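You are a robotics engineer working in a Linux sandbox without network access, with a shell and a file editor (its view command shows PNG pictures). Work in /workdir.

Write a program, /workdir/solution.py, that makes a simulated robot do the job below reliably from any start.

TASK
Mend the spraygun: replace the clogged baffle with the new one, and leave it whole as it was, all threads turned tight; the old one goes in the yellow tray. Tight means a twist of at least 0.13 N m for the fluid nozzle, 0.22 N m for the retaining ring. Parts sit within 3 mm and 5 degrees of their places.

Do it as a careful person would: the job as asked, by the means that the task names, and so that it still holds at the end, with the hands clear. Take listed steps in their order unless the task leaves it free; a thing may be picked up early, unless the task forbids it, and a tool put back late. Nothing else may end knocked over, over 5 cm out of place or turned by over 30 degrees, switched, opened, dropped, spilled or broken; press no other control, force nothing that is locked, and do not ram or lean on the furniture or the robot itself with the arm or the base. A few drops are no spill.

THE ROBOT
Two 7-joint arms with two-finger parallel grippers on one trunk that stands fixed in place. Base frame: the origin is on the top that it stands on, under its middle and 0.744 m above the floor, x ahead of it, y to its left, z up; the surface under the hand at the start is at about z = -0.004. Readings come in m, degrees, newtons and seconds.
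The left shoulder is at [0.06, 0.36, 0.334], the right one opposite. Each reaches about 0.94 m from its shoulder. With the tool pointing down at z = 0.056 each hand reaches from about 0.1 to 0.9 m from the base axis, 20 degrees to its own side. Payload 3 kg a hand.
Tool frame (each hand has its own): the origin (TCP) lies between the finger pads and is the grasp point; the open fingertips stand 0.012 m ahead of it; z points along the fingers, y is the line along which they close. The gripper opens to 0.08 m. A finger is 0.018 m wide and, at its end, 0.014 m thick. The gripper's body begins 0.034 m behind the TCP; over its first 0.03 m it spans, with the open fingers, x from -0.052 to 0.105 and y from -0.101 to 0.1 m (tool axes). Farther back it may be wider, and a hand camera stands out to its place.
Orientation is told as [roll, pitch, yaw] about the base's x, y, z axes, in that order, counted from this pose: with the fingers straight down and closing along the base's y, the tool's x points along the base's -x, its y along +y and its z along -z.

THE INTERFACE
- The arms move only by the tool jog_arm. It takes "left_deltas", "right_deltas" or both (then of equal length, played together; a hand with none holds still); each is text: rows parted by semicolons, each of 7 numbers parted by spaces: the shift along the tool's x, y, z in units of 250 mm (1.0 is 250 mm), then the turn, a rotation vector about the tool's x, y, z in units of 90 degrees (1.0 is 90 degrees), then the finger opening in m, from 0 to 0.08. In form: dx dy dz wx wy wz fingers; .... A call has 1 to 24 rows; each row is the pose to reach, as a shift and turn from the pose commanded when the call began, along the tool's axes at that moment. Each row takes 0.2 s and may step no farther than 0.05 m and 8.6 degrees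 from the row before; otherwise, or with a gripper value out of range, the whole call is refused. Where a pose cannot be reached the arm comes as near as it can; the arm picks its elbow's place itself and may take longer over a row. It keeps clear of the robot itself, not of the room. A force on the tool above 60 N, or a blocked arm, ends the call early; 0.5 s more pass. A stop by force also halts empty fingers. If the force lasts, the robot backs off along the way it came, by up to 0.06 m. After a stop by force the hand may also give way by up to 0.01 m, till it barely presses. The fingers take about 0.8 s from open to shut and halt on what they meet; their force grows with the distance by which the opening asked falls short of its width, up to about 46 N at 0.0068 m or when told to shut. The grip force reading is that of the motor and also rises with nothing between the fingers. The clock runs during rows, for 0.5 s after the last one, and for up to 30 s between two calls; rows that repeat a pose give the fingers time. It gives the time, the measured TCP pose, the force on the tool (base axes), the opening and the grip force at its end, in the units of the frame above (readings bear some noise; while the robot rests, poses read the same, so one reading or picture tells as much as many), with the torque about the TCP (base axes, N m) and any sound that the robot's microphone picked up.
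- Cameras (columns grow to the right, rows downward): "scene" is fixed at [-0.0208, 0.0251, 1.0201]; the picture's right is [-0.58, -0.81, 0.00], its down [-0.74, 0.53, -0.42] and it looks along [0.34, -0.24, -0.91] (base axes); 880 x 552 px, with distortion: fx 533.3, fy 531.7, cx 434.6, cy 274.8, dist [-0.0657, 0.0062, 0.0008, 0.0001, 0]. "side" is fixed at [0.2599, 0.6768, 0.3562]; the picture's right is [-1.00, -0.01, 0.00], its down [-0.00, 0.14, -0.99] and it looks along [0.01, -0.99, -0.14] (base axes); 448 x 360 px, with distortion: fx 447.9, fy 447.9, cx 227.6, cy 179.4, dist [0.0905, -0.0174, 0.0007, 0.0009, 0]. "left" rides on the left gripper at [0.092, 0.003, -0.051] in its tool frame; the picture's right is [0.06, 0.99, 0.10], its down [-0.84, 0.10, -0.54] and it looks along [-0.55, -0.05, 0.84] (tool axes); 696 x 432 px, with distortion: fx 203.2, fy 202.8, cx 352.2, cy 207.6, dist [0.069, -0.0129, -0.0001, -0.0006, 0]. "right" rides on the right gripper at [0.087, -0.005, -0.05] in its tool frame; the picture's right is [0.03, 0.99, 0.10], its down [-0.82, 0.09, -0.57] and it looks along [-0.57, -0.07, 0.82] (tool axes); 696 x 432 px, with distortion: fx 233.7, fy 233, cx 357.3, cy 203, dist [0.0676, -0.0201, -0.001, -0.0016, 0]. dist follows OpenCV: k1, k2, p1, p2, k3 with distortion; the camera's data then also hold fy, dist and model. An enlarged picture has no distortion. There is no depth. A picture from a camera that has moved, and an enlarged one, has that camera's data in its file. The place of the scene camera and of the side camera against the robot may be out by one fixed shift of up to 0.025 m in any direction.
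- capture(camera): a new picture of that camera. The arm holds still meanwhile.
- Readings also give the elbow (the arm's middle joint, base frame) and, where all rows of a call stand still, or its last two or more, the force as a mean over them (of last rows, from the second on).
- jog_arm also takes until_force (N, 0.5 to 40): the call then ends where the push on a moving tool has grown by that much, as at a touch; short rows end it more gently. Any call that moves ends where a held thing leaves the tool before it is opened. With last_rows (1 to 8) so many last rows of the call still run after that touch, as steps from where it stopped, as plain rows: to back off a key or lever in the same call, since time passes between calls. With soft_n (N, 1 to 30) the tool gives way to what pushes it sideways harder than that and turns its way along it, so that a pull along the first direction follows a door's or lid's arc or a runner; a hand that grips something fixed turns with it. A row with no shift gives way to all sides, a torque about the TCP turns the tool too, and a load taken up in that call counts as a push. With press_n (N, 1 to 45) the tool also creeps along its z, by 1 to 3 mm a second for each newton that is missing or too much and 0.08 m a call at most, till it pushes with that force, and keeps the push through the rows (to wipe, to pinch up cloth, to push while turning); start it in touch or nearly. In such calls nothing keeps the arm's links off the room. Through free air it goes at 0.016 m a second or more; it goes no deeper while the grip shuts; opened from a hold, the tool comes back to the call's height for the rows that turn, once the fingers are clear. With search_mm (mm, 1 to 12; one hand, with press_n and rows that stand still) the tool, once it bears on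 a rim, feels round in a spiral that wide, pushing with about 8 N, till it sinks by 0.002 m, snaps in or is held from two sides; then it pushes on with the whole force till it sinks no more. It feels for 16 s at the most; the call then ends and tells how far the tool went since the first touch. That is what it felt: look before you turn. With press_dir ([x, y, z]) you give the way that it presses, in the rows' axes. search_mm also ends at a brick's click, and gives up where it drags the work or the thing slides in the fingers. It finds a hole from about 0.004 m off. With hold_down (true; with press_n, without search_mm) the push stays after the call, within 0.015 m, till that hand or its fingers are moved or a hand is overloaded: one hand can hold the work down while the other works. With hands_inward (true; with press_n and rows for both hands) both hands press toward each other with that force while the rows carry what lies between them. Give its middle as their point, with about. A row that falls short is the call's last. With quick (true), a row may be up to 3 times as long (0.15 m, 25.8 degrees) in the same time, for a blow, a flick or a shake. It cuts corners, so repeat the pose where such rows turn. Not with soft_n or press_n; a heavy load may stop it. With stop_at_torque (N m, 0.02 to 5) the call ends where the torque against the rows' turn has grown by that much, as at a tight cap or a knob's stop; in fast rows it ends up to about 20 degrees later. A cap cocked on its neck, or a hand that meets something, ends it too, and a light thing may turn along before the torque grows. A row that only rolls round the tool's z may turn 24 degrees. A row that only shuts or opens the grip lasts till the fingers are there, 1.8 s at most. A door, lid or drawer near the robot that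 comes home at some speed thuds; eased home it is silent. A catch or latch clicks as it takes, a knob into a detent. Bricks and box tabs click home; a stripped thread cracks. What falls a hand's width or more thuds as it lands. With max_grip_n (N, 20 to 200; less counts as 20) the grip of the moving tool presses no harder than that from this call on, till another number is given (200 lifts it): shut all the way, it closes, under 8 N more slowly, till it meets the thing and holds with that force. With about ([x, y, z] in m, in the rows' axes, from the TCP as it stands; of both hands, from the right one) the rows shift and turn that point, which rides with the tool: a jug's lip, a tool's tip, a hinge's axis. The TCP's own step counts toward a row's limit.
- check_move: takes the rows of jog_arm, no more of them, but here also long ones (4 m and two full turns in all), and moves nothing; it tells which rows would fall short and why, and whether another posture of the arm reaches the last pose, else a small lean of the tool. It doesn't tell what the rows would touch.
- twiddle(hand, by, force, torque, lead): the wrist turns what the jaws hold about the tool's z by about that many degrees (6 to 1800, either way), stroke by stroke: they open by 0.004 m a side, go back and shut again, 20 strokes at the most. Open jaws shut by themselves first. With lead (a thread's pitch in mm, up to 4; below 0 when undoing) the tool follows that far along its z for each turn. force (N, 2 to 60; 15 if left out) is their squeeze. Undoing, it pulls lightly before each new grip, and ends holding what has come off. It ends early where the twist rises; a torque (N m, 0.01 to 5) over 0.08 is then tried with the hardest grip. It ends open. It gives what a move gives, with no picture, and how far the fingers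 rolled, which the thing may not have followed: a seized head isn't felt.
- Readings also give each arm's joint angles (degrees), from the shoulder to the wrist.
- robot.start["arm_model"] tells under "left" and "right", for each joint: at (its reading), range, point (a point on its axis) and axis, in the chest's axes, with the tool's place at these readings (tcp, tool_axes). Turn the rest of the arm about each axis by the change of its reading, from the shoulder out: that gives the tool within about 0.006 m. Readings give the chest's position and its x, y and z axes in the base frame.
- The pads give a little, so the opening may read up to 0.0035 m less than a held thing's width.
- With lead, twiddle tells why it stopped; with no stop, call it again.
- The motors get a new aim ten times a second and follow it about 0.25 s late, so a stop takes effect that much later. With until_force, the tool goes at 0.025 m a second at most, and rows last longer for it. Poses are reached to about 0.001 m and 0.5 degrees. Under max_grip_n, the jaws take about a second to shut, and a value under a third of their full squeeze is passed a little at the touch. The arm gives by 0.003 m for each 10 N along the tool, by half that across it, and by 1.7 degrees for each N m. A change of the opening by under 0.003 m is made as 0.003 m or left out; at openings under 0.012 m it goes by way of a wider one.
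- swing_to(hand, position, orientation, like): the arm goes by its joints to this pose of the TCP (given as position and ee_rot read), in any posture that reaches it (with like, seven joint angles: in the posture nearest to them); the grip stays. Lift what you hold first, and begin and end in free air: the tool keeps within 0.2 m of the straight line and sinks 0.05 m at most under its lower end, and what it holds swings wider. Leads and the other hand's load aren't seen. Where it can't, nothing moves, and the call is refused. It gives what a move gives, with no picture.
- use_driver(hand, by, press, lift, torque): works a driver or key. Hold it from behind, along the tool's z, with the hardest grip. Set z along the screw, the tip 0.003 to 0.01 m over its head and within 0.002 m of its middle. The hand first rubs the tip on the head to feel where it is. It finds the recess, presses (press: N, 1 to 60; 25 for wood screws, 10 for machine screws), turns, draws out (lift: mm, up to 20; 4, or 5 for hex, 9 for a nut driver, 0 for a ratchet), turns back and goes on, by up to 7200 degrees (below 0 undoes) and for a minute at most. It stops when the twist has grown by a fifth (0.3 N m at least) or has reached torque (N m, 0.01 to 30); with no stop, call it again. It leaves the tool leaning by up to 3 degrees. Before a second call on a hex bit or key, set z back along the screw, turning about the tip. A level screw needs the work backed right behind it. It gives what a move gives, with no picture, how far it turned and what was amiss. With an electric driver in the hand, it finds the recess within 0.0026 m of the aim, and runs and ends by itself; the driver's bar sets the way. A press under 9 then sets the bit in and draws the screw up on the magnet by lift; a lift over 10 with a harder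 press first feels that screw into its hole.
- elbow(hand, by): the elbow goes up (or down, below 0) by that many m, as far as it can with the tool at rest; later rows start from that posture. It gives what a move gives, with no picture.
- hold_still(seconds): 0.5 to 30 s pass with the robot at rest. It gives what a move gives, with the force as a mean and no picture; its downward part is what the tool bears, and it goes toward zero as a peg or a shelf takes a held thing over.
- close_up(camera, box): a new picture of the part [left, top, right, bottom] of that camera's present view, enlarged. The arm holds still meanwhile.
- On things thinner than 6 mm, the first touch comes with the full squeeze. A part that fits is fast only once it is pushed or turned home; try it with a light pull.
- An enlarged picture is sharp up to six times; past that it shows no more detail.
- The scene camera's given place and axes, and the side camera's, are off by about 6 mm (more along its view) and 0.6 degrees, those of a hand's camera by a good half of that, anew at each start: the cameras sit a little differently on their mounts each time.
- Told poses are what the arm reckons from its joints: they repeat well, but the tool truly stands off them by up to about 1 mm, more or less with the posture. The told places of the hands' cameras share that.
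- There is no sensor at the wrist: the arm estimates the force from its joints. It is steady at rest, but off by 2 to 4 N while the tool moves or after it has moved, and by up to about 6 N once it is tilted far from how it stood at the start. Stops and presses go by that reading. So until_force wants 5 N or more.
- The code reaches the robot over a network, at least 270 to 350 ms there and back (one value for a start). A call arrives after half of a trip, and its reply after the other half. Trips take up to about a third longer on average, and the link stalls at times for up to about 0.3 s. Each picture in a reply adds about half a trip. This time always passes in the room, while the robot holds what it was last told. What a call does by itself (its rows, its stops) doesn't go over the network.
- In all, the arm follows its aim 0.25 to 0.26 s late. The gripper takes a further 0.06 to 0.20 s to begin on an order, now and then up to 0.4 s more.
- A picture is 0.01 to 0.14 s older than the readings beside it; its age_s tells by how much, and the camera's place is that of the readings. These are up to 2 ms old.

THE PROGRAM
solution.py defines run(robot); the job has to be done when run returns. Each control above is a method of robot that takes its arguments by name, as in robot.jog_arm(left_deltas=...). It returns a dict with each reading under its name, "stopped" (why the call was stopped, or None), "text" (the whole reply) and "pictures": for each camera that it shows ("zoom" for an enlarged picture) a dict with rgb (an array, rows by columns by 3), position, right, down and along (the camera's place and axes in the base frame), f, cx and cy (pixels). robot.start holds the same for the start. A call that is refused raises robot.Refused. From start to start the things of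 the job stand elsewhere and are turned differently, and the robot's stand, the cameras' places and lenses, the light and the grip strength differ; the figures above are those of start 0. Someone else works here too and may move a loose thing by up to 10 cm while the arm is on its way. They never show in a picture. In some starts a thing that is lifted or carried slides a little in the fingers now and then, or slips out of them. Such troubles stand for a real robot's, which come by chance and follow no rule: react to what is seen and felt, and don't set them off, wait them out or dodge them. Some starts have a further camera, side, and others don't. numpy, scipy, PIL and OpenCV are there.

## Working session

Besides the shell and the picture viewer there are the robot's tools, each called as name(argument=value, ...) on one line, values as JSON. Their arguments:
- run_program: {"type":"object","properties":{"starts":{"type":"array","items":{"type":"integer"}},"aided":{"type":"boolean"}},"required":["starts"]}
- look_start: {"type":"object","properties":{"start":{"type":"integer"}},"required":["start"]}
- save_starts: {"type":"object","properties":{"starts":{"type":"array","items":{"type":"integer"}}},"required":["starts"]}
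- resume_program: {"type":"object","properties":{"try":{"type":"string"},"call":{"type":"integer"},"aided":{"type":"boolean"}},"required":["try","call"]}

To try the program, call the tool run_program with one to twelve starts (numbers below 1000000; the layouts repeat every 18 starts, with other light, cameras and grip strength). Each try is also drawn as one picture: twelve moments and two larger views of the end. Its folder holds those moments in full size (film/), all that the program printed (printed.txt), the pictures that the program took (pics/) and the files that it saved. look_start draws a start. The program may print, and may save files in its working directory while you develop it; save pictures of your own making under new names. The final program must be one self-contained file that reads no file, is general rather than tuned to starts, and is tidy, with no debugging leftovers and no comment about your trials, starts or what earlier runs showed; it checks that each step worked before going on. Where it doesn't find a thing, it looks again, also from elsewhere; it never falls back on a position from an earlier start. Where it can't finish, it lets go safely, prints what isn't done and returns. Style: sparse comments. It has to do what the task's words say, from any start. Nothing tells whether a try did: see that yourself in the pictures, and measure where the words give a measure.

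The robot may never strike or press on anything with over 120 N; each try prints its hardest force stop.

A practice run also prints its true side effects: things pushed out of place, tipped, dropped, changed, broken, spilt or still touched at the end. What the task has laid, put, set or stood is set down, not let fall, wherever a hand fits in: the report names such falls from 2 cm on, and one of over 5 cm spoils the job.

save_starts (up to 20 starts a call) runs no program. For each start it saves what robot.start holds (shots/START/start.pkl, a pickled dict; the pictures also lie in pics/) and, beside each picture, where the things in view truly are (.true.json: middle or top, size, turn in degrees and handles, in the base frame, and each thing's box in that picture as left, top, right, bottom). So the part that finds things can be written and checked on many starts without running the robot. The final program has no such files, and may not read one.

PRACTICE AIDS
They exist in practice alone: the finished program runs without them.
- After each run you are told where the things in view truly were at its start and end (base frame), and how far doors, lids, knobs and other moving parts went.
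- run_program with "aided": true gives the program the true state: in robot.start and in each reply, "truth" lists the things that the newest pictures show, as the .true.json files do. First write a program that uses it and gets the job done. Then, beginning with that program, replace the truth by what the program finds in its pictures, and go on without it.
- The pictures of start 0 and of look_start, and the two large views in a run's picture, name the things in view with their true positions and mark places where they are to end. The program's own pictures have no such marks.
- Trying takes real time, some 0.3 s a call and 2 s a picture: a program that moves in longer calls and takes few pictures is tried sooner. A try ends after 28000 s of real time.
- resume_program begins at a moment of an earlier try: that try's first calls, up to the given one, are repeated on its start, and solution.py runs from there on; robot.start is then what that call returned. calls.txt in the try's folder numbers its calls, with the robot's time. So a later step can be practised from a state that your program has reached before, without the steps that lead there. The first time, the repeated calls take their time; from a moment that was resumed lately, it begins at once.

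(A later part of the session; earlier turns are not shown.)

```bash
cd /workdir/dev; cat src/d_arm.py
```

```text
# ---------------------------------------------------------------- the robot

class Solid:
    """An obstacle: a box whose upright corners may be rounded, or only its wall, with padding all round."""

    def __init__(self, centre, half, axes=None, corner=0.0, wall=None, padding=0.0):
        self.centre, self.half = np.array(centre, float), np.array(half, float)
        self.axes = np.eye(3) if axes is None else axes
        self.corner, self.wall, self.padding = corner, wall, padding

    @classmethod
    def between(cls, low, high, origin=(0, 0, 0), axes=None, scale=1.0, corner=0.0):
        low, high = np.array(low) * scale, np.array(high) * scale
        axes = np.eye(3) if axes is None else axes
        return cls(origin + axes @ (low + high) / 2, (high - low) / 2, axes, corner * scale)

    @classmethod
    def post(cls, foot, radius, height, axes=None):
        return cls.between((-radius, -radius, 0), (radius, radius, height), foot, axes, corner=radius)

    @classmethod
    def rod(cls, a, b, radius):
        return cls((a + b) / 2, X_AXIS * np.linalg.norm(b - a) / 2, np.linalg.svd([b - a])[2].T, padding=radius)

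    def carried(self, point, axes):
        return Solid(point + axes @ self.centre, self.half, axes @ self.axes, self.corner)

    def filling(self):
        points = self.centre + grid(*[np.linspace(-1, 1, 11)] * 3) * (self.half + self.padding) @ self.axes.T
        return points[self.contains(points)]

    def contains(self, points):
        return self.distance(points) < 0.4 * MM

    def distance(self, points):
        out = np.abs((points - self.centre) @ self.axes) - self.half
        a, b, up = out[..., 0] + self.corner, out[..., 1] + self.corner, out[..., 2]
        side = np.hypot(np.maximum(a, 0), np.maximum(b, 0)) + np.minimum(np.maximum(a, b), 0) - self.corner
        if self.wall:
            side = np.abs(side + self.wall / 2) - self.wall / 2
        return np.hypot(np.maximum(side, 0), np.maximum(up, 0)) + np.minimum(np.maximum(side, up), 0) - self.padding


def box_skin(low, high, spacing, taper=1.0):
    points = grid(*(np.linspace(a, b, 2 + int((b - a) / spacing)) for a, b in zip(low, high)))
    points = points[np.any(np.isclose(points, low) | np.isclose(points, high), axis=1)]
    points[:, 0] *= np.interp(points[:, 2], (low[2], high[2]), (1, taper))
    return points


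FULL_OPENING = 0.08
PAD_MIDDLE, PAD_HALF = 0.003, 0.009
FINGER_SKIN = MM * np.vstack([box_skin((-9, 0, -5), (9, 14, 12), 5), box_skin((-10, 10, -18), (10, 21, -10), 8),
                              box_skin((-11, 10, -34), (11, 26, -22), 8)])
HAND_SKIN = MM * np.vstack([
    box_skin((-30, -102, -109), (30, 102, -34), 11, taper=0.65), box_skin((-36, 30, -142), (36, 90, -112), 21),
    box_skin((-6, -104, -126), (6, -44, -110), 21), box_skin((-53, -17, -82), (-35, 17, -45), 13),
    *(circle(44, UP * z, 18)[0] for z in (-112, -135, -160)), np.linspace((38, 0, -88), (74, 0, -72), 5),
    *(along_edges([(96, y, -47), (113, y, -69), (89, y, -86), (73, y, -63)], 7)[0] for y in (-15, 0, 15))])
MAST = [Solid.post((0, 0, -0.02), 0.055, 0.062), Solid.post((0, 0, 0.04), 0.047, 0.05),
        Solid.between((-0.108, -0.029, 0.085), (0.076, 0.029, 0.11)),
        Solid.post((-0.002, 0, 0.1), 0.02, 1.0, turn(Y_AXIS * -10.5))]
PEDESTALS = [solid for y in (0.36, -0.36) for solid in (
    Solid.between((-0.1, y - 0.095, -0.02), (0.08, y + 0.095, 0.04), corner=0.03),
    Solid.between((-0.085, y - 0.075, -0.02), (0.132, y + 0.075, 0.15), corner=0.07),
    Solid.post((0.06, y, 0.15), 0.07, 0.1), Solid.post((0.06, y, 0.25), 0.09, 0.16))]
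KEPT_CLEAR = [Solid.post((0.06, y, 0.04), 0.099, 0.37) for y in (0.36, -0.36)]
FOOTPLATES = [Solid.between((-0.102, y - 0.097, -0.02), (0.162, y + 0.097, 0.003)) for y in (0.36, -0.36)]


def finger_skin(opening):
    one = FINGER_SKIN + Y_AXIS * opening / 2
    return np.vstack([one, one * [1, -1, 1]])


def finger_solids(opening):
    return [Solid((0, side * (opening / 2 + y), z), half) for side in (-1, 1)
            for y, z, half in ((0.007, 0.003, (0.009, 0.007, 0.0092)), (0.017, -0.02, (0.01, 0.009, 0.015)))]


def squared_up(hold):
    """A body in the tool's frame, as the jaws centre it."""
    hold = hold.moved(twist=np.degrees(np.cross(hold.axes[:, 2], unit(hold.axes[:, 2] * [1, 0, 1]))))
    return hold.moved(-Y_AXIS * hold.middle[1])


def in_frame(body, point, axes):
    return Body(body.shape, axes.T @ (body.origin - point), axes.T @ body.axes, body.scale)


def hold_at(body, point, axes):
    return squared_up(in_frame(body, point, axes))


def upright_tilt(hold):
    return np.degrees(np.arctan2(hold.axes[0, 2], -hold.axes[2, 2]))


Posture = namedtuple("Posture", "q spare miss links")


class Chain:
    """An arm's kinematics."""

    FOLDED, STRETCHED, STRAIGHT = 172, 42, 30
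    RADII = np.array([0.06, 0.06, 0.058, 0.058, 0.042, 0.052, 0.05])

    def __init__(self, model, chest, sign):
        self.sign = sign
        self.at, self.limits = np.array(model["at"]), np.array(model["range"])
        self.points, self.axes = np.array(model["point"]) + chest, unit(np.array(model["axis"]))
        self.tcp, self.tool = np.array(model["tcp"]) + chest, np.array(model["tool_axes"]).T

    def forward(self, q):
        """Joint points, joint axes, the TCP and the tool's axes."""
        rotation, shift = np.eye(3), np.zeros(3)
        points, axes = np.empty((7, 3)), np.empty((7, 3))
        for i in range(7):
            points[i], axes[i] = rotation @ self.points[i] + shift, rotation @ self.axes[i]
            step = turn(axes[i] * (q[i] - self.at[i]))
            rotation, shift = step @ rotation, step @ (shift - points[i]) + points[i]
        return points, axes, rotation @ self.tcp + shift, rotation @ self.tool

    def easy_yaw(self, point):
        """The yaw that leaves the wrist in the middle of its range."""
        return bearing(point[:3] - self.points[0]) + self.sign * self.limits[6].mean()

    @staticmethod
    def error(pose, state):
        return np.r_[pose[:3] - state[2], 0.2 * cv2.Rodrigues(tool_axes(pose) @ state[3].T)[0].ravel()]

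    def step(self, q, state, error):
        points, axes, tcp, _ = state
        jacobian = np.radians(np.vstack([np.cross(axes, tcp - points).T, 0.2 * axes.T]))
        goal, free = q, np.ones(7, bool)
        while True:
            part = jacobian * free
            wanted = goal + part.T @ np.linalg.solve(part @ part.T + 1e-8 * np.eye(6), error - jacobian @ (goal - q))
            goal = np.clip(wanted, *self.limits.T)
            if np.all(goal == wanted):
                return q + (goal - q) / max(1, np.abs(goal - q).max() / 25)
            free &= goal == wanted

    def trace(self, q, poses):
        """Follows poses with the least turning of the joints, as the robot does."""
        postures, state = [], self.forward(q)
        for pose in poses:
            error = self.error(pose, state)
            for _ in range(4):
                q = self.step(q, state, error)
                state = self.forward(q)
                error = self.error(pose, state)
                if np.linalg.norm(error) < 0.002:
                    break
            spare = min((q - self.limits[:, 0]).min(), (self.limits[:, 1] - q).min(),
                        3 * (self.FOLDED - q[3]), (q[3] - self.STRETCHED) / 4)
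            miss = max(0, np.linalg.norm(error) - 0.002, (self.STRAIGHT - q[3]) * MM)
            postures.append(Posture(q, spare, miss, self.links(*state)))
        return postures

    def upright(self, pose, swivel=0):
        """The posture for a high pose that has the elbow over the arm, or swivelled to one side."""
        azimuth = bearing(pose[:3] - self.points[0])
        q = np.array([swivel - self.sign * azimuth, -25, -swivel, 128, 0, 77, self.sign * (pose[3] - azimuth)])
        return self.trace(q, [pose] * 3)[-1]

    def links(self, points, axes, tcp, tool):
        """The ends of rods that cover the arm, from the shoulder to the hand."""
        shoulder, upper, elbow, wrist = points[[0, 2, 3, 5]]
        back, side = axes[4] * np.sign(axes[4] @ (elbow - wrist)), -self.sign * axes[5]
        return np.array([(shoulder - 0.07 * axes[1], shoulder + 0.07 * axes[1]), (shoulder, upper),
                         (elbow - 0.06 * axes[3], elbow + 0.06 * axes[3]), (wrist + 0.31 * back, wrist + 0.18 * back),
                         (wrist + 0.18 * back + 0.05 * side, wrist + 0.085 * side), (wrist, wrist + 0.08 * side),
                         (tcp - 0.24 * tool[:, 2], tcp - 0.15 * tool[:, 2])])


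class Camera:
    """A camera, with a correction (a shift and a turn in its own axes) of the place that is told for it."""

    def __init__(self, robot, name):
        self.robot, self.name = robot, name
        self.first = View.of(robot.start["pictures"][name])
        self.correction = np.zeros(6)
        self.grey = np.full(3, 128.0)

    def told(self):
        return self.first

    @staticmethod
    def nudged(view, axes, correction):
        return view.placed(view.origin + axes @ correction[:3], turn(axes @ correction[3:6]) @ view.axes)

    def corrected(self, view):
        view = self.nudged(view, self.told().axes, self.correction)
        view.grey = self.grey
        return view

    def capture(self):
        return self.corrected(View.of(self.robot.capture(camera=self.name)["pictures"][self.name]))

    def close_up(self, point, half):
        """An enlarged view of what lies round a point, or None if that is out of sight."""
        view = self.corrected(self.told())
        if not view.shows(point, 3):
            return None
        along = unit(point - view.origin)
        across = unit(np.cross(along, view.axes[:, :2].T))
        uv = view.project(point + half * np.vstack([across, -across]))
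        low = np.clip(np.floor(uv.min(0)), 0, view.size - 17)
        high = np.clip(np.ceil(uv.max(0)), low + 16, view.size)
        box = [int(v) for v in (*low, *high)]
        return self.corrected(View.of(self.robot.close_up(camera=self.name, box=box)["pictures"]["zoom"]))


class HandCamera(Camera):
    def __init__(self, robot, arm):
        super().__init__(robot, arm.side)
        self.arm = arm
        self.mount = self.in_tool_frame(self.first)

    def in_tool_frame(self, view):
        return view.placed(self.arm.axes.T @ (view.origin - self.arm.point), self.arm.axes.T @ view.axes)

    def told_at(self, point, axes):
        return self.mount.placed(point + axes @ self.mount.origin, axes @ self.mount.axes)

    def told(self):
        return self.told_at(self.arm.point, self.arm.axes)

    def sight_pads(self):
        """Shifts the camera till it sees the finger pads where they are; gives the sightings."""
        arm, axes = self.arm, self.told().axes
        pads = [Body(shape, arm.point + arm.axes[:, 1] * side * arm.width / 2, arm.axes)
                for side, shape in PAD_SHAPES.items()]
        views = [self.close_up(pad.middle, 0.03).facing(pad.middle, 0.03, 0.25 * MM) for pad in pads]
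        edges = [Edges(view, contrast=0.05) for view in views]

        def scene(x):
            return [(e, self.nudged(view, axes, np.r_[x, 0, 0, 0]), pad) for e, view, pad in zip(edges, views, pads)]

        def support(shift):
            return sum(e.support(pad.moved(-axes @ shift)) for e, pad in zip(rough, pads))

        rough = [Edges(view.facing(pad.middle, 0.03, 0.5 * MM), contrast=0.1) for view, pad in zip(views, pads)]
        shifts = [axes.T @ (pad.origin - body.origin) for e, pad in zip(rough, pads) for _, body, _ in e.search(
            [pad.moved(e.view.axes[:, 2] * depth) for depth in np.arange(-0.016, 0.017, 0.001)], 0.013)]
        self.correction[:3] += refine(scene, [0.01] * 3, start=max(shifts, key=support))
        return [(e, e.view, axes, pad) for e, pad in zip(edges, pads) if e.support(pad) > 0.35]


class Arm:
    """One arm. Rows count from the commanded pose, so an estimate of that is kept as the aim."""

    TOUCH_N = 7

    def __init__(self, robot, side, readings):
        self.robot, self.side, self.readings = robot, side, readings
        self.sign = 1 if side == "left" else -1
        self.chain = Chain(robot.start["arm_model"][side], np.array(robot.start["chest position"]), self.sign)
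        self.camera = HandCamera(robot, self)
        self.aim_point, self.aim_axes = self.point, self.axes
        self.opening = FULL_OPENING
        self.load = None
        self.gun = None

    def read(self, name):
        return np.array(self.readings[f"{self.side}_{name}"], float)

    @property
    def point(self):
        return self.read("position")

    @property
    def axes(self):
        return Rotation.from_euler("xyz", self.read("ee_rot"), degrees=True).as_matrix() @ FINGERS_DOWN

    @property
    def joints(self):
        return self.read("joint angles")

    @property
    def width(self):
        return float(self.read("grip_width"))

    @property
    def pose(self):
        axes = self.aim_axes
        tilt = np.degrees(np.arctan2(axes[2, 0], -axes[2, 2]))
        wound = bearing(self.point - self.chain.points[0]) + self.sign * self.joints[6]
        return make_pose(self.aim_point, wound + wrap(bearing(axes[:, 1]) - 90 - wound), tilt)

    def solids(self):
        hand = finger_solids(self.width) + [Solid.between((-0.02, -0.1, -0.11), (0.02, 0.1, -0.036))]
        links = self.chain.links(*self.chain.forward(self.joints))
        return ([solid.carried(self.point, self.axes) for solid in hand]
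                + [Solid.rod(*ends, radius) for ends, radius in zip(links, Chain.RADII)])

    def unwound(self, pose):
        easy = self.chain.easy_yaw(pose)
        return make_pose(pose[:3], easy + wrap(pose[3] - easy), pose[4])

    def mirrored(self, left_pose):
        return self.unwound(np.array(left_pose) * [1, self.sign, 1, self.sign, 1])

    def carried(self, hold):
        return Body(hold.shape, self.point + self.axes @ hold.origin, self.axes @ hold.axes, hold.scale)

    def take_in(self, reply, trust):
        """Keeps a reply's readings, and draws the aim toward the measured pose by the share trust."""
        self.readings.update({k: v for k, v in reply.items() if k.startswith(("left_", "right_"))})
        miss, twist = self.point - self.aim_point, turn_vector(self.axes @ self.aim_axes.T)
        if reply["stopped"] or np.linalg.norm(miss) > 0.003 or np.linalg.norm(twist) > 1.5:
            trust = 1.0
        self.aim_point, self.aim_axes = self.aim_point + trust * miss, turn(trust * twist) @ self.aim_axes
        if self.load and ("left the tool" in (reply["stopped"] or "") or self.width < 0.3 * self.load.width * MM):
            part, self.load = self.load, None
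            part.body, part.fallen, part.lost = self.carried(part.hold), True, True
            raise Trouble(f"the {part.name} slipped out of the fingers")
        return reply["stopped"]

    def rows(self, poses):
        rows, twist = [], np.zeros(3)
        for pose in poses:
            shift = self.aim_axes.T @ (pose[:3] - self.aim_point) / 0.25
            short = turn_vector(self.aim_axes.T @ tool_axes(pose)) / 90
            twist = short + 4 * unit(short) * np.round((twist - short) @ unit(short) / 4)
            rows.append(" ".join(f"{v:.6f}" for v in (*shift, *twist, self.opening)))
        return {f"{self.side}_deltas": "; ".join(rows)}

    @staticmethod
    def steps(waypoints, stride, swing=7.5):
        poses = []
        for a, b in zip(waypoints, waypoints[1:]):
            n = int(np.ceil(max(np.linalg.norm(b[:3] - a[:3]) / stride, np.linalg.norm(b[3:] - a[3:]) / swing, 1)))
            poses += [a + (b - a) * (i + 1) / n for i in range(n)]
        return poses

    def follow(self, waypoints, stride=0.022, swing=7.5, trust=0.5, **options):
        """Goes through the waypoints; gives the reason if it was stopped."""
        poses = self.steps([self.pose, *waypoints], stride, swing)
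        while poses:
            batch = (self.steps([self.pose, poses[0]], max(stride, 0.01) * 1.15, swing * 1.03) + poses[1:])
            batch, poses = batch[:24], batch[24:]
            reply = self.robot.jog_arm(**self.rows(batch), **options)
            self.aim_point, self.aim_axes = batch[-1][:3], tool_axes(batch[-1])
            stopped = self.take_in(reply, trust)
            if stopped:
                return stopped
            if np.linalg.norm(self.point - batch[-1][:3]) > 0.01:
                return "the pose is out of reach"
        return None

    def move(self, *waypoints, **options):
        stopped = self.follow(waypoints, **options)
        if stopped:
            raise Trouble(f"the {self.side} arm was stopped: {stopped}")

    def settle(self, pose):
        for _ in range(3):
            if np.linalg.norm(self.point - pose[:3]) < 0.6 * MM:
                return
            self.move(pose, stride=0.01)

    def feel(self, pose, stride=0.002, force=TOUCH_N):
        """Creeps toward a pose; tells whether it touched something on the way."""
        return bool(self.follow([pose], stride, trust=0.2, until_force=force))

    def ease_to(self, pose, stride):
        """Goes to a pose unless something is in the way; a touch counts only if it is felt again."""
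        for force in (self.TOUCH_N + 1, self.TOUCH_N + 4):
            if not self.feel(pose, stride, force):
                return True
            self.move(shifted(self.pose, 0.003 * unit(self.point - pose[:3])))
        return False

    def stand(self, rows=1, **options):
        text = "; ".join([f"0 0 0 0 0 0 {self.opening:.4f}"] * rows)
        reply = self.robot.jog_arm(**{f"{self.side}_deltas": text}, **options)
        self.take_in(reply, float("press_n" in options))
        return reply

    def open(self, opening=FULL_OPENING):
        self.load, self.opening = None, min(opening, FULL_OPENING)
        for _ in range(3):
            if abs(self.width - self.opening) < 0.0032:
                return
            self.stand()

    def shut(self, force):
        self.opening = 0.0
        for _ in range(3):
            self.stand(2, max_grip_n=force)
            if self.read("grip_force") > min(0.4 * force, 25):
                break
        return self.width

    def can_follow(self, waypoints):
        """Asks the robot whether a way is in reach and clear of its own body."""
        poses = self.steps([self.pose, *waypoints], 1.0, 80)
        try:
            return "every row is in reach" in self.robot.check_move(**self.rows(poses[:24]))["text"]
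        except self.robot.Refused:
            return False

    def swing(self, pose, q):
        """Goes by the joints from one high pose to another; tells whether it could."""
        angles = Rotation.from_matrix(tool_axes(pose) @ FINGERS_DOWN).as_euler("xyz", degrees=True)
        try:
            reply = self.robot.swing_to(hand=self.side, position=pose[:3].tolist(), orientation=angles.tolist(),
                                        like=q.tolist())
        except self.robot.Refused:
            return False
        self.aim_point, self.aim_axes = pose[:3], tool_axes(pose)
        return not self.take_in(reply, 0.0)

    def twiddle(self, **order):
        self.load = None
        reply = self.robot.twiddle(hand=self.side, **order)
        self.take_in(reply, 1.0)
        self.opening = 0.0 if self.read("grip_force") > 5 else min(self.width, FULL_OPENING)
        return abs(float(reply.get("fingers rolled", 0.0))), reply["stopped"] or ""
```

```bash
cd /workdir/dev; cat src/f_hands.py
```

```text
# ---------------------------------------------------------------- moving among the things

LOOKOUTS = [(0.40, 0.40, 0.45, -100, 12), (0.42, 0.24, 0.43, -150, 10), (0.32, 0.26, 0.43, -35, 15)]
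ASIDE, READY = (0.30, 0.66, 0.46, 6, 0), (0.38, 0.06, 0.44, -88, 0)
HIGH = 0.42
YAWS = range(0, 360, 15)
TILTS = (0, -10, 10, -18, 20, -26, 30, 40, 48)
AMPLE, SCANT = 0.02, 0.003
EASY, HOPELESS = 90, 600


def way_to(pose, rise, back):
    """From a hover along the fingers, then straight down to the pose."""
    above = shifted(pose, UP * rise)
    return [shifted(above, -back * tool_axes(pose)[:, 2]), above, pose]


def gaps(clouds, solids):
    """How near each cloud of points comes to any of the solids."""
    middles = clouds.mean(1)
    reach = np.linalg.norm(clouds[0] - middles[0], axis=1).max() + AMPLE
    least = np.full(len(clouds), AMPLE)
    for solid in solids:
        near = (solid.distance(middles) < reach) & (least > -AMPLE)
        if near.any():
            least[near] = np.minimum(least[near], solid.distance(clouds[near]).min(1))
    return least


def crowding(room):
    return 120 * max(0, 1 - room / AMPLE) ** 2


class Hands:
    """Both arms; one works while the other stands aside."""

    def __init__(self, robot, bench):
        readings = dict(robot.start)
        self.bench = bench
        self.arms = [Arm(robot, side, readings) for side in ("left", "right")]
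        self.working = self.arms[0]
        self.failures = []
        self.random = np.random.default_rng(0)
        self.ready = {arm: arm.chain.upright(arm.mirrored(READY)).q for arm in self.arms}
        self.frame = {arm: PEDESTALS + KEPT_CLEAR + [
            Solid.rod(*ends, radius + 0.012)
            for ends, radius in zip(other.chain.upright(other.mirrored(ASIDE)).links, Chain.RADII)]
            for arm, other in (self.arms, self.arms[::-1])}

    def room(self, arm, poses, opening, solids, hold=None):
        """The hand's clearance at each pose; the fingers need much less of it."""
        points, axes = np.array(poses)[:, None, :3], np.array([tool_axes(pose).T for pose in poses])
        solids, hand = solids + MAST + self.frame[arm], points + HAND_SKIN @ axes
        least = [2 * (hand[..., 2].min(1) - self.bench.table), gaps(hand, solids),
                 3 * gaps(points + finger_skin(opening) @ axes, solids)]
        if hold:
            least.append(gaps(points + hold.world(hold.shape.skin[::4]) @ axes, solids))
        return np.min(least, axis=0)

    def slack(self, arm, postures, solids):
        """The arm's clearance in each posture; there is none where it misses its pose."""
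        links = np.array([posture.links for posture in postures])
        balls = np.linspace(links[:, 2:, 0], links[:, 2:, 1], 4, axis=2)
        shoulder = np.linalg.norm(balls[..., None, :] - links[:, None, None, 0], axis=-1).min(-1) - 0.085
        apart = np.min([shoulder, balls[..., 2] - self.bench.table]
                       + [solid.distance(balls) for solid in solids + MAST + self.frame[arm]], axis=0)
        return np.minimum((apart.min(2) - Chain.RADII[2:]).min(1), [-posture.miss or 1 for posture in postures])

    def sees(self, arm, pose, point, solids):
        ahead = (point - pose[:3]) @ tool_axes(pose)
        if not (0.035 < ahead[2] < 0.21 and np.hypot(*ahead[:2]) < 0.8 * ahead[2]):
            return False
        eye = arm.camera.told_at(pose[:3], tool_axes(pose)).origin
        return gaps(point + np.outer(np.linspace(0.15, 1, 25), eye - point)[None], solids + MAST)[0] > 0.006

    def doubt(self, arm, pose):
        """What it costs to be near a pose that has let the arm down before."""
        offsets = [(pose - failed) / [0.03, 0.03, 0.05, 40, 20] for other, failed in self.failures if other is arm]
        return sum(20 * np.exp(-offset[:3] @ offset[:3]) + 60 * np.exp(-offset @ offset) for offset in offsets)

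    def ranked(self, arm, ways, opening, skip, target, each=3, least=SCANT):
        """(cost, way) of the best few ways for each tilt that have the least room asked, the cheapest first."""
        ways = [[make_pose(pose[:3], *arm.unwound(way[-1])[3:]) for pose in way] for way in ways]
        if not ways:
            return []
        solids, kept = self.bench.solids(skip), []
        rooms = self.room(arm, np.vstack(ways), opening, solids).reshape(len(ways), -1).min(1)
        rated = [(way[0][4] ** 2 / 20 + ((way[0][3] - arm.chain.easy_yaw(way[-1])) / 40) ** 2 + crowding(room)
                  + 50 * (not self.sees(arm, way[0], target, solids)) + self.doubt(arm, way[-1]), way)
                 for room, way in zip(rooms, ways) if room > least]
        for cost, way in sorted(rated, key=lambda item: item[0]):
            if cost < HOPELESS and sum(abs(other[0][4] - way[0][4]) < 2 and total < cost + 20
                                       for total, other in kept) < each:
                postures = self.from_ready(arm, self.ready[arm], way)
                slack, spare = self.slack(arm, postures, solids).min(), min(posture.spare for posture in postures)
                if slack > least:
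                    kept.append((cost + crowding(slack) + max(0, 7 - spare) ** 2, way))
        kept.sort(key=lambda item: item[0])
        return [(cost, way) for i, (cost, way) in enumerate(kept)
                if sum(abs(other[0][4] - way[0][4]) < 2 for _, other in kept[:i]) < each]

    def lack(self, arm, q, start, route, way, opening, solids, hold):
        """How much clearance a route lacks, and the joint angles at its end."""
        poses = np.array([start] + arm.steps([start, *route], 0.022, 12))
        covered = np.r_[0, np.cumsum(np.linalg.norm(np.diff(poses[:, :3], axis=0), axis=1))]
        postures = arm.chain.trace(q, [*poses, *way[1:]])
        slack = self.slack(arm, postures, solids)
        lack = 5 * max(0, -slack[-len(way):].min())
        for room in (self.room(arm, poses, opening, solids, hold), slack[:len(poses)]):
            ramps = np.minimum(room[0] + 0.04 * covered, max(room[-1], SCANT) + 0.04 * (covered[-1] - covered))
            lack += np.maximum(np.minimum(ramps, AMPLE) - SCANT - room, 0).sum()
        return lack, postures[len(poses) - 1].q

    def routes(self, arm, q, start, way, opening, load=None, hold=None):
        """Clear routes to the start of a way, each with the joint angles there.

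        Routes that go up, across and down are tried first; then the least bad one is varied.
        """
        solids, goal = self.bench.solids([load]), way[0]
        low = max(start[2], goal[2])
        plain = [np.array([at_height(pose, z) for pose in (start, (start + goal) / 2, goal)] + [goal])
                 for z in [low] + [z for z in (0.13, 0.24, 0.3, 0.37) if z > low + 0.02]]
        plain.append(np.linspace(start, goal, 5)[1:])
        best, least = None, np.inf
        for _ in range(120):
            if plain:
                route = plain.pop(0)
            else:
                route = best.copy()
                change = self.random.normal(0, self.random.uniform(0.3, 1.5), 5) * [0.05, 0.05, 0.05, 25, 8]
                route[:3] += np.outer(self.random.uniform(-0.5, 1, 3).clip(0), change)
                route[:3, 2] = np.minimum(route[:3, 2], max(low, HIGH))
            lack, end = self.lack(arm, q, start, route, way, opening, solids, hold)
            if not lack:
                yield list(route), end
            elif lack < least or best is None:
                best, least = route, lack
            if best is None and not plain:
                return

    def go(self, arm, way, onward=None, part=None, hold=None):
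        """Goes to the start of a way if the robot can follow it, and can then carry the part along the way onward.

        Gives the way that cannot be followed, if any.
        """
        failing = way
        routes = self.routes(arm, arm.joints, arm.pose, way, arm.width, arm.load, arm.load and arm.load.hold)
        for route, q in islice(routes, 2):
            if arm.can_follow(route + way[1:]):
                failing = onward
                if not onward or any(arm.can_follow(route + more + onward[1:]) for more, _ in
                                     islice(self.routes(arm, q, way[0], onward, part.width * MM, part, hold), 2)):
                    return arm.move(*route)
        return failing

    def travel(self, arm, way, *onward):
        """Tells whether the arm got there; if need be, it starts anew from its ready posture."""
        self.use(arm)
        failing = self.go(arm, way, *onward)
        if failing and arm.point[2] < HIGH:
            self.send(arm, READY)
            failing = self.go(arm, way, *onward)
        if failing:
            self.failures.append((arm, failing[-1]))
        return not failing

    def send(self, arm, left_pose):
        """Takes an arm to a high pose given for the left one, or to its mirror image."""
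        pose = arm.mirrored(left_pose)
        if arm.point[2] < HIGH:
            self.come_up(arm)
        q = self.ready[arm] if left_pose is READY else arm.chain.upright(pose).q
        return np.abs(arm.joints - q).max() < 8 or arm.swing(pose, q)

    def come_up(self, arm):
        for _ in range(8):
            if not self.go(arm, [arm.mirrored(READY)]):
                return
            self.edge_out(arm)
        raise Trouble(f"the {arm.side} arm found no way up")

    def edge_out(self, arm):
        """Takes a short step that gives the hand more height and room, and the joints more range."""
        solids, hold = self.bench.solids([arm.load]), arm.load and arm.load.hold
        changes = np.vstack([np.zeros(5), self.random.uniform(-1, 1, (200, 5))]) * [0.03, 0.03, 0.04, 15, 12]
        paths = [arm.pose + np.outer([1 / 3, 2 / 3, 1], change) for change in changes]
        postures = [arm.chain.trace(arm.joints, path)[-1] for path in paths]
        rooms = self.room(arm, np.vstack(paths), arm.width, solids, hold).reshape(len(paths), -1).min(1)
        rooms = np.minimum(rooms, self.slack(arm, postures, solids))
        worth = changes[:, 2] + rooms + [0.006 * min(posture.spare, 10) for posture in postures]
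        hopeful = [paths[i][-1] for i in np.argsort(-worth) if i and rooms[i] >= min(rooms[0], SCANT)]
        for pose in hopeful[:6]:
            if arm.can_follow([pose]):
                arm.ease_to(pose, 0.005)
                return

    def from_ready(self, arm, q, way):
        return arm.chain.trace(q, arm.steps([arm.mirrored(READY), way[0]], 0.07, 35) + way)[-len(way):]

    def choose_postures(self):
        """Swivels each ready posture so that the arm has room at the gun's head, even if it drifts."""
        swivels, head = np.arange(-90, 91, 30), self.bench.head.body.middle
        for arm in self.arms:
            way = way_to(make_pose(head, arm.chain.easy_yaw(head)), 0.03, 0.03)
            options = [arm.chain.upright(arm.mirrored(READY), swivel).q for swivel in swivels]
            slacks = [self.slack(arm, self.from_ready(arm, q, way), self.bench.solids()).min() for q in options]
            worth = np.minimum(ndimage.minimum_filter(slacks, 3), 0.03) - 1e-4 * np.abs(swivels)
            self.ready[arm] = options[worth.argmax()]

    def use(self, arm):
        other = self.arms[arm is self.arms[0]]
        if arm is not self.working or other.point[2] > HIGH:
            self.send(other, ASIDE)
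        self.working = arm
        if arm.point[2] > HIGH:
            self.send(arm, READY)

    def switching(self, arm):
        return 35 * (arm is not self.working and self.working.point[2] < HIGH)

    def rise(self):
        for arm in self.arms:
            if arm.point[2] < HIGH + 0.01:
                arm.move(at_height(arm.pose, HIGH + 0.02))

    def viewpoint(self, point, solids, arms):
        """In the outskirts, where things may have gone unseen, the hand stays high."""
        options = [(np.inf, None, None)]
        for back in (0.07, 0.13, 0.19) if level_gap(point, self.bench.gun.origin) < OUTSKIRTS - 0.03 else (0.19,):
            for arm in sorted(arms, key=lambda other: other is not self.working):
                extra = 300 * (back - 0.07) + self.switching(arm)
                if all(option[0] > extra for option in options):
                    ways = [way_to(make_pose(point, yaw, tilt), 0, back)[:1] for yaw in YAWS for tilt in (0, -20, 25)]
                    ways = [way for way in ways if self.sees(arm, way[0], point, solids)]
                    options += [(cost + extra, arm, way)
                                for cost, way in self.ranked(arm, ways, arm.width, (), point, 1)]
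        return min(options, key=lambda option: option[0])[1:]

    def peer_at(self, point, skip, arms):
        """Brings the camera of one of the arms to where it sees a point from near; gives that arm."""
        solids = self.bench.solids(skip)
        for arm in arms:
            if self.sees(arm, arm.pose, point, solids):
                return arm
        for _ in range(5):
            arm, way = self.viewpoint(point, solids, arms)
            if arm is None or self.travel(arm, way):
                return arm
        return None

    def back_off(self):
        """After trouble: frees the working hand from whatever it is at."""
        arm = self.working
        if not arm.load:
            arm.open(max(arm.width + 0.012 * (not arm.opening), 0.03))
        solids, hold = self.bench.solids([arm.load]), arm.load and arm.load.hold
        ends = [arm.pose] + [shifted(arm.pose, 0.06 * way) for way in (UP, -arm.axes[:, 2])]
        rooms = self.room(arm, ends, arm.width, solids, hold)
        if rooms[0] < AMPLE or arm.point[2] < 0.05:
            arm.follow([ends[1 + rooms[1:].argmax()]], 0.008)
```

```bash
cd /workdir/dev; sed -n 1,440p src/g_job.py
```

```text
# ---------------------------------------------------------------- looking

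FAINT, SEEN, CLEAR, SURE = 0.27, 0.34, 0.42, 0.52


class Eyes:
    def __init__(self, robot, bench, hands):
        self.bench, self.hands = bench, hands
        self.cameras = [Camera(robot, "scene")] + [arm.camera for arm in hands.arms]
        self.spots = self.first_views = None

    def survey(self, lookout=None):
        """A picture from each camera, with the empty hands at a lookout if one is given."""
        for arm in sorted(self.hands.arms, key=lambda arm: arm is not self.hands.working):
            if lookout and not arm.load:
                self.hands.send(arm, lookout)
                arm.open()
        return [self.capture(camera) for camera in self.cameras]

    def capture(self, camera):
        return camera.capture().without([solid for arm in self.hands.arms for solid in arm.solids()])

    def take_stock(self):
        """Finds the gun and the things round it, and trues the cameras up on the gun's head."""
        bench, hands = self.bench, self.hands
        hands.rise()
        table = plan_grid((0.27, 0), 0.18, 0.3, bench.table)
        for camera, view in zip(self.cameras, self.survey(LOOKOUTS[0])):
            colours = view.without(MAST + PEDESTALS).sample(table).reshape(-1, 3)
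            camera.grey = np.median(colours[colours.min(1) > 0], axis=0)
        pads = [arm.camera.sight_pads() for arm in hands.arms]
        views = self.find_head()
        bench.find_gun(bench.head.body, views)
        bench.find_easel(views)
        heads = {arm: self.measure_head(arm, sightings) for arm, sightings in zip(hands.arms, pads)}
        heads = {arm: head for arm, head in heads.items() if head}
        if not heads:
            raise Trouble("no hand got a close look at the gun's head")
        first, last = list(heads.values())[0], list(heads.values())[-1]
        bench.scale = (first.scale + last.scale) / 2
        bench.head.body = Body(first.shape, (first.origin + last.origin) / 2,
                               turn(UP * (first.yaw + wrap(last.yaw - first.yaw, 180) / 2)), bench.scale)
        bench.table = bench.head.body.origin[2] - NECK_HEIGHT * bench.scale
        for arm, head in heads.items():
            arm.gun = Body(NECK_SHAPE, head.origin, scale=bench.scale)
        for part in (bench.old, bench.nozzle, bench.cap, bench.ring):
            part.body = bench.seat(part, bench.head.body)
        self.survey(LOOKOUTS[0])
        self.align_scene()
        views = self.survey()
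        bench.find_gun(bench.head.body, views)
        bench.find_easel(views)
        bench.find_tins(views)
        bench.find_tray(views)
        hands.choose_postures()
        self.spots, self.first_views = bench.free_spots(views), views
        places = [place for place in bench.likely_places(bench.block, views)
                  if level_gap(place[1], bench.gun.origin) < 0.35]
        bench.block.body = next(iter(self.sightings(bench.block, places[:4])), None)

    def align_scene(self):
        head, scene = self.bench.head, self.cameras[0]
        view = scene.close_up(head.body.middle, 0.085)
        seen = view and spot(view, [head.body], head.colour, 0.055, view.axes[:, 2], 0, (0, 0, 0))
        if seen and seen.support > SEEN:
            scene.correction[:3] += scene.told().axes.T @ (head.body.origin - seen.body.origin)

    def sight_head(self, camera, point, within):
        """The head stands the higher over the table, the bigger the gun is."""
        bench, view = self.bench, camera.close_up(point, 0.04 + within)
        if view is None:
            return None
        ray, guesses = unit(point - view.origin), []
        for scale in (1.05, 0.9, 0.95, 1.0, 1.1, 1.15):
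            body = Body(bench.head.shape, UP * (bench.table + NECK_HEIGHT * scale), scale=scale)
            middle = point + ray * (body.middle[2] - point[2]) / ray[2]
            guesses += bench.head.spun(body.moved(middle - body.middle))
        seen = spot(view, guesses, bench.head.colour, within, UP, 0.004, (0, 0, 0))
        return seen if seen.support > SEEN else None

    def find_head(self):
        for lookout in LOOKOUTS:
            places = self.bench.head_places(self.survey(lookout))[:6]
            for _, point, i in sorted(places, key=lambda place: 0.2 * (place[2] == 0) - place[0]):
                seen = self.sight_head(self.cameras[i], point, 0.025)
                if seen:
                    self.bench.head.body, self.bench.scale = seen.body, seen.body.scale
                    self.align_scene()
                    return self.survey()
        raise Trouble("the spray gun was not found")

    def measure_head(self, arm, pads):
        """Views the head from three sides, and solves for its place and size and the camera's error."""
        hands, camera, head = self.hands, arm.camera, self.bench.head.body
        sightings = []
        for height, *sides in ((0.13, -50, 0, 50), (0.07, -100, -70, -40), (0.07, 0, 20, -20), (0.07, 100, 70, 40)):
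            poses = [make_pose(head.middle + UP * height, arm.chain.easy_yaw(head.middle) + side) for side in sides]
            if not any(hands.ranked(arm, [[pose]], arm.width, (), head.middle) and hands.travel(arm, [pose])
                       for pose in poses):
                return None
            seen = self.sight_head(camera, head.middle, 0.2 * height)
            if seen:
                head = seen.body
                sightings.append((seen.edges, seen.edges.view, camera.told().axes))
        if len(sightings) < 3:
            return None

        def scene(x):
            body = head.moved(x[6:9], UP * x[9], x[10])
            return [(edges, camera.nudged(view, axes, x), *(pad or [body]))
                    for edges, view, axes, *pad in sightings + pads]

        x = refine(scene, [0.002] * 3 + [0.4] * 3 + [0.005] * 3 + [5, 0.04], blurs=(8, 6, 4, 3, 2, 2, 1.4, 1, 1, 0.8))
        head = scene(x)[0][2]
        if min(edges.support(head) for edges, _, _ in sightings) < SEEN:
            return None
        camera.correction += x[:6]
        return head

    def screens(self, part):
        bench = self.bench
        return ([bench.gun] + [other.body for other in bench.parts if other.body and other is not part]
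                + bench.block_solids() * (part is not bench.block))

    def sight_loose(self, camera, part, point, within):
        """A part may lie flat, or propped up by something."""
        view, screens = camera.close_up(point, part.shape.radius * MM + 0.014 + within), self.screens(part)
        if view is None:
            return NOTHING

        def best_of(bodies, give, twists):
            return surest([polish(view, body, part.colour, UP, give, twists, screens) for body in bodies])

        guesses, last = self.bench.lies(part, point), part.body
        if last and 45 < last.lean < 170 and level_gap(last.middle, point) < MM:
            guesses.append(last)
        flat = spot(view, guesses, part.colour, within, UP, 0.3 * MM, (1, 1, 8), screens)
        axis, ray = flat.body.axes[:, 2], unit(flat.body.middle - view.origin)
        if flat.body.lean > 45:
            rolled = [flat.body.moved(side * unit(np.cross(axis, UP))) for side in (-0.0045, 0.0045)]
            flat = surest([flat, best_of(rolled, 0.3 * MM, (1, 1, 8))])
        unclear = FAINT - 0.1 < flat.support < CLEAR and view.range_to(point) < 0.3
        propped = best_of([flat.body.moved(-ray * nearer, unit(np.cross(axis, ray)) * tip) for nearer, tip in
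                           (grid([0, 0.008], range(-60, 61, 20)) if unclear else [(0, 0)])], 0.003, (8, 8, 8))
        return propped if propped.support > max(flat.support + 0.07, SEEN + 0.03) else flat

    def sight_on_gun(self, arm, part):
        seat = self.bench.seat(part, arm.gun)
        view = arm.camera.close_up(seat.middle + UP * 0.004, seat.reach + 0.012)
        guesses = part.spun(seat) + [seat.moved(UP * 0.006, 20 * heading(side)) for side in range(0, 360, 45)]
        guesses += [seat.moved(UP * part.thread.length * MM)] if part.thread else []
        seen = spot(view, guesses, part.colour, 0.014, unit((view.origin - seat.origin) * [1, 1, 0]), 0.15 * MM,
                    (4, 4, 10), self.screens(part))
        return seen if seen.body.origin[2] > seat.origin[2] - 0.005 else NOTHING

    def look_at(self, part, arm=None, within=0.014):
        """Looks from near whether a part is about where it was last seen, and just how it lies."""
        bench, hands = self.bench, self.hands
        arm = hands.peer_at(part.body.middle, bench.stacked(part), [arm] if arm else hands.arms)
        if arm is None:
            return False
        if bench.on_gun(part.body):
            seen = self.sight_on_gun(arm, part)
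        else:
            seen = self.sight_loose(arm.camera, part, part.body.middle, within)
        if seen.support < FAINT or seen.support < SEEN and np.linalg.norm(seen.body.middle - part.body.middle) > 0.003:
            return False
        part.seen_as(seen.body)
        return True

    def sight_in_hand(self, arm, within):
        """Between the fingers, the load can only slide and pitch. A fit with few edges is easily a false one."""
        part, colour = arm.load, arm.load.colour._replace(brightness=(0, 9))
        view = arm.camera.in_tool_frame(arm.camera.close_up(arm.carried(part.hold).middle, part.hold.reach + within))
        ray, fingers = unit(part.hold.middle - view.origin), finger_solids(arm.width)
        guesses = [part.hold.moved(ray * depth, Y_AXIS * pitch) for depth, pitch in
                   grid([*np.arange(0, 0.6 * within, 0.004), -0.004], [0, -8, 8, -16, 16, -28, 28])]
        slid = spot(view, guesses, colour, within, ray, 0.002, (1, 8, 3), fingers).body
        slid = polish(view, squared_up(slid), colour, Y_AXIS, 0.5 * MM, (0.3, 4, 1), fingers)
        kept = surest([polish(view, hold, colour, X_AXIS, 0.1 * MM, (0.3, 1, 1), fingers)
                       for hold in (part.spun(part.hold) if part.thread else [part.hold])])
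        shown = len(slid.body.edges(view, fingers)[0]) / max(1, len(kept.body.edges(view, fingers)[0]))
        return slid if slid.support * min(1, shown) ** 2 > kept.support + 0.06 else kept

    def look_in_hand(self, arm):
        for within, least in ((0.01, SEEN), (0.028, CLEAR)):
            seen = self.sight_in_hand(arm, within)
            if seen.support > least:
                arm.load.hold = seen.body
                return

    def sightings(self, part, places):
        """The bodies that the cameras make out at likely places, the surest first; the gun has look-alike bits."""
        found = []
        for _, point, i in places:
            seen = self.sight_loose(self.cameras[i], part, point, 0.026)
            if seen.support > FAINT:
                sight_line = np.linspace(seen.body.middle, seen.edges.view.origin, 250)
                behind_gun = gaps(sight_line[None], self.bench.gun_solids())[0] < 0
                found.append(seen._replace(support=seen.support * 0.6 ** behind_gun))
                if found[-1].support > SURE:
                    break
        return [seen.body for seen in sorted(found, key=lambda seen: -seen.support)]

    def locate(self, part):
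        """Looks for a part where it should be, or under where it fell, and then all over."""
        bench, last = self.bench, part.body
        guesses = [(last, 0.014)] * bool(last)
        if part.lost:
            guesses = [(bench.seat(part), 0.014)] * int(level_gap(last.middle, bench.gun.origin) < 0.03)
            last = last.moved(UP * (bench.floor(last.middle)[2] - last.bottom))
            guesses, part.lost = guesses + [(last, 0.04)], False
        for part.body, within in guesses:
            if self.look_at(part, within=within):
                return
        tried = bench.likely_places(part, self.first_views)[:20] if last else []
        for lookout in [None] * bool(last) + LOOKOUTS * 2:
            views = self.survey(lookout)
            if lookout:
                bench.find_tray(views)
                bench.find_tins(views)
            places = sorted(bench.likely_places(part, views), key=lambda place: -place[0] * 0.6 ** sum(
                level_gap(place[1], point) < 0.015 for _, point, _ in tried))[:8 if lookout else 3]
            likeliest = [bench.lies(part, point)[0] for _, point, _ in places[:1]]
            for part.body in self.sightings(part, places)[:2] + likeliest:
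                if self.look_at(part, within=0.024):
                    return
            tried, part.body = tried + places * bool(lookout), last
        raise Missing(f"the {part.name} was not found")

    def shun(self, point):
        self.spots = self.spots[np.linalg.norm(self.spots - point, axis=1) > 0.05]

    def find_tray(self):
        if not any(self.bench.find_tray(self.survey(lookout)) for lookout in LOOKOUTS):
            raise Trouble("the yellow tray was not found")


# ---------------------------------------------------------------- places for a part

class Place:
    """Somewhere to put a part: it may be set down at these leans, and goes in by depth."""

    leans, depth, slack = (0, -12, 12, -24, 24, -34, 34), 0.0, 0.004

    def __init__(self, eyes, part, cost=0):
        self.eyes, self.bench, self.part, self.cost = eyes, eyes.bench, part, cost

    def neighbours(self):
        return []

    def yaws(self, hold, tilt):
        return YAWS

    def pose(self, hold, point, yaw, tilt):
        axes = tool_axes(make_pose(point, yaw, tilt))
        lift = self.part.shape.radius * hold.scale * MM * np.hypot(*(axes @ hold.axes[:, 2])[:2])
        return make_pose(point + UP * lift - axes @ hold.on_axis(self.part.foot), yaw, tilt)

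    def way(self, pose):
        return way_to(pose, 0.016, 0.05)

    def ways(self, arm, hold):
        tilts = [wrap(upright_tilt(hold) + lean) for lean in self.leans]
        tilts = [tilt for tilt in tilts if abs(tilt) < 88 and abs(tilt) <= abs(tilts[0]) + 0.1]
        angles = [(yaw, tilt) for tilt in tilts for yaw in self.yaws(hold, tilt)]
        return ((point, [self.way(self.pose(hold, point, *pair)) for pair in angles]) for point in self.points(arm))

    def expected(self, held):
        """How the part will stand once it is let go."""
        foot = held.on_axis(self.part.foot)
        foot[2] -= self.part.shape.radius * held.scale * MM * np.sin(np.radians(held.lean))
        axes = turn(unit(np.cross(held.axes[:, 2], UP)) * held.lean) @ held.axes
        return Body(held.shape, foot - UP * self.part.foot * held.scale * MM, axes, held.scale)


class OnTable(Place):
    room = 0.13

    def points(self, arm):
        bench, spots = self.bench, self.eyes.spots
        tall = bench.gun_solids() + bench.easel + MAST + PEDESTALS
        cost = np.linalg.norm((spots - bench.gun.origin)[:, :2], axis=1)
        for solids, height, wanted in ((tall, 0.05, self.room), (bench.solids([self.part]) + FOOTPLATES, 0.005, 0.075)):
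            room = np.min([solid.distance(spots + UP * height) for solid in solids], axis=0)
            cost += np.maximum(1 - room / wanted, 0)
        cost += 5 * np.maximum(np.abs(np.linalg.norm((spots - arm.chain.points[0])[:, :2], axis=1) - 0.5) - 0.15, 0)
        cost += 5 * np.maximum(0.14 - spots[:, 0], 0) + [bench.in_tray(spot) for spot in spots]
        for _ in range(9):
            best = spots[cost.argmin()]
            cost += np.linalg.norm(spots - best, axis=1) < 0.4 * self.room
            yield best

    def confirm(self, arm, point):
        view = self.eyes.capture(arm.camera)
        tones = view.tones(plan_grid(point, 0.022, 0.022, point[2]))
        if (tones[..., 1] > 0.3).mean() > 0.15 or tones[..., 2].std() > 0.2 * tones[..., 2].mean():
            self.eyes.shun(point)

    def holds(self, body):
        return not self.bench.on_gun(body)


class Elsewhere(OnTable):
    def __init__(self, eyes, part):
        super().__init__(eyes, part)
        self.origin = part.body.origin

    def holds(self, body):
        return level_gap(body.origin, self.origin) > 0.03


class Lying(OnTable):
    room = 0.2

    def __init__(self, eyes, part, leans, cost=0):
        super().__init__(eyes, part, cost)
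        self.leans = leans

    def pose(self, hold, point, yaw, tilt):
        held = in_frame(hold, 0, tool_axes(make_pose(point, yaw, tilt)).T)
        return make_pose(point - [*held.middle[:2], held.bottom], yaw, tilt)

    def expected(self, held):
        return held


class OnItsSide(Lying):
    """The part lies with its top toward a side from which a leaning hand can take it, to stand it up."""

    def __init__(self, eyes, part, leans=(90, -90, 75, -75, 105, -105, 50, -50, 40, -40), cost=0):
        super().__init__(eyes, part, leans, cost)
        self.open_sides = lru_cache(self.open_sides)

    def open_sides(self, *point):
        hands = self.eyes.hands
        ways = [self.way(make_pose(point + UP * 0.014, *angles)) for angles in grid(YAWS, [min(TILTS), max(TILTS)])]
        return np.array([bearing(-tool_axes(way[0])[:, 2]) for arm in hands.arms
                         for _, way in hands.ranked(arm, ways, FULL_OPENING / 2, [self.part], point, len(ways))])

    def ways(self, arm, hold):
        self.leans = sorted(self.leans, key=lambda lean: (abs(lean) != 90, abs(wrap(upright_tilt(hold) + lean))))
        for point, ways in super().ways(arm, hold):
            tops, sides = [bearing(tool_axes(way[0]) @ hold.axes[:, 2]) for way in ways], self.open_sides(*point)
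            yield point, [way for way, top in zip(ways, tops) if np.any(np.abs(wrap(sides - top)) < 8)]


class InTray(Place):
    def points(self, arm):
        if self.bench.tray is None:
            self.eyes.find_tray()
        tray = self.bench.tray
        return [self.bench.floor(tray.centre + tray.axes @ (along, across, 0))
                for across, along in grid([0, -0.016, 0.016], [0, -0.022, 0.022])]

    def confirm(self, arm, point):
        bench, tray = self.bench, self.bench.tray
        seen = bench.find_tray([self.eyes.capture(arm.camera)], point)
        if not seen or level_gap(bench.tray.centre, tray.centre) > 0.02:
            self.eyes.find_tray()
        else:
            bench.tray = tray

    def holds(self, body):
        return self.bench.in_tray(body.middle, 0.008) and body.bottom < self.bench.table + 0.012


class InRest(Place):
    """The nozzle stands with its stem in the hole of another thing."""

    leans, depth, slack = (0, -8, 8, -16, 16), 0.01, 0.003

    def __init__(self, eyes, rest, cost=0):
        super().__init__(eyes, eyes.bench.nozzle, cost)
        self.rest = rest

    def neighbours(self):
        return [self.rest]

    def points(self, arm):
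        body = self.rest.body
        return [body.on_axis(body.shape.high)] if body and body.lean < 10 and not self.bench.on_gun(body) else []

    def confirm(self, arm, point):
        if not self.eyes.look_at(self.rest, arm):
            self.rest.body = None

    def holds(self, body):
        bench = self.bench
        return not bench.on_gun(body) and (self.rest is bench.new or bench.new not in bench.stacked(self.part))


class OnGun(Place):
    leans, slack = (0,), 0.0018

    def __init__(self, eyes, part, cost=0):
        super().__init__(eyes, part, cost)
        self.start = (part.thread.length if part.thread else 0) * self.bench.scale * MM
        tops = [NECK_SHAPE.high] + [other.seat + other.shape.high for other in self.neighbours() if other is not part]
        self.depth = (max(tops) - part.seat) * self.bench.scale * MM - self.start

    def neighbours(self):
        return self.bench.fitted()

    def points(self, arm):
        return [self.bench.seat(self.part, arm.gun).on_axis(self.part.foot) + UP * self.start] if arm.gun else []

    def yaws(self, hold, tilt):
        if self.part is not self.bench.cap:
            return YAWS
        yaw = self.bench.head.body.yaw - bearing(tool_axes(make_pose(UP, 0, tilt)) @ hold.axes[:, 0])
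        return [yaw]

    def way(self, pose):
        return way_to(pose, max(self.depth + 0.02, 0.05), 0.015)

    def confirm(self, arm, point):
        pass

    def holds(self, body):
        off = body.origin - self.bench.seat(self.part, self.eyes.hands.working.gun).origin
        turned = abs(self.bench.cap_turn(body)) * (self.part is self.bench.cap)
        return np.hypot(*off[:2]) < 0.0025 and -0.002 < off[2] < self.start + 0.002 and body.lean < 6 and turned < 3


# ---------------------------------------------------------------- the job

CAP_OVER_RING = 13.0
Grasp = namedtuple("Grasp", "cost arm way short")
Setting = namedtuple("Setting", "cost way place point")


class Job:
    ATTEMPTS = 9

    def __init__(self, robot):
        self.troubles = (Trouble, robot.Refused)
        self.bench = Bench()
        self.hands = Hands(robot, self.bench)
        self.eyes = Eyes(robot, self.bench, self.hands)
```

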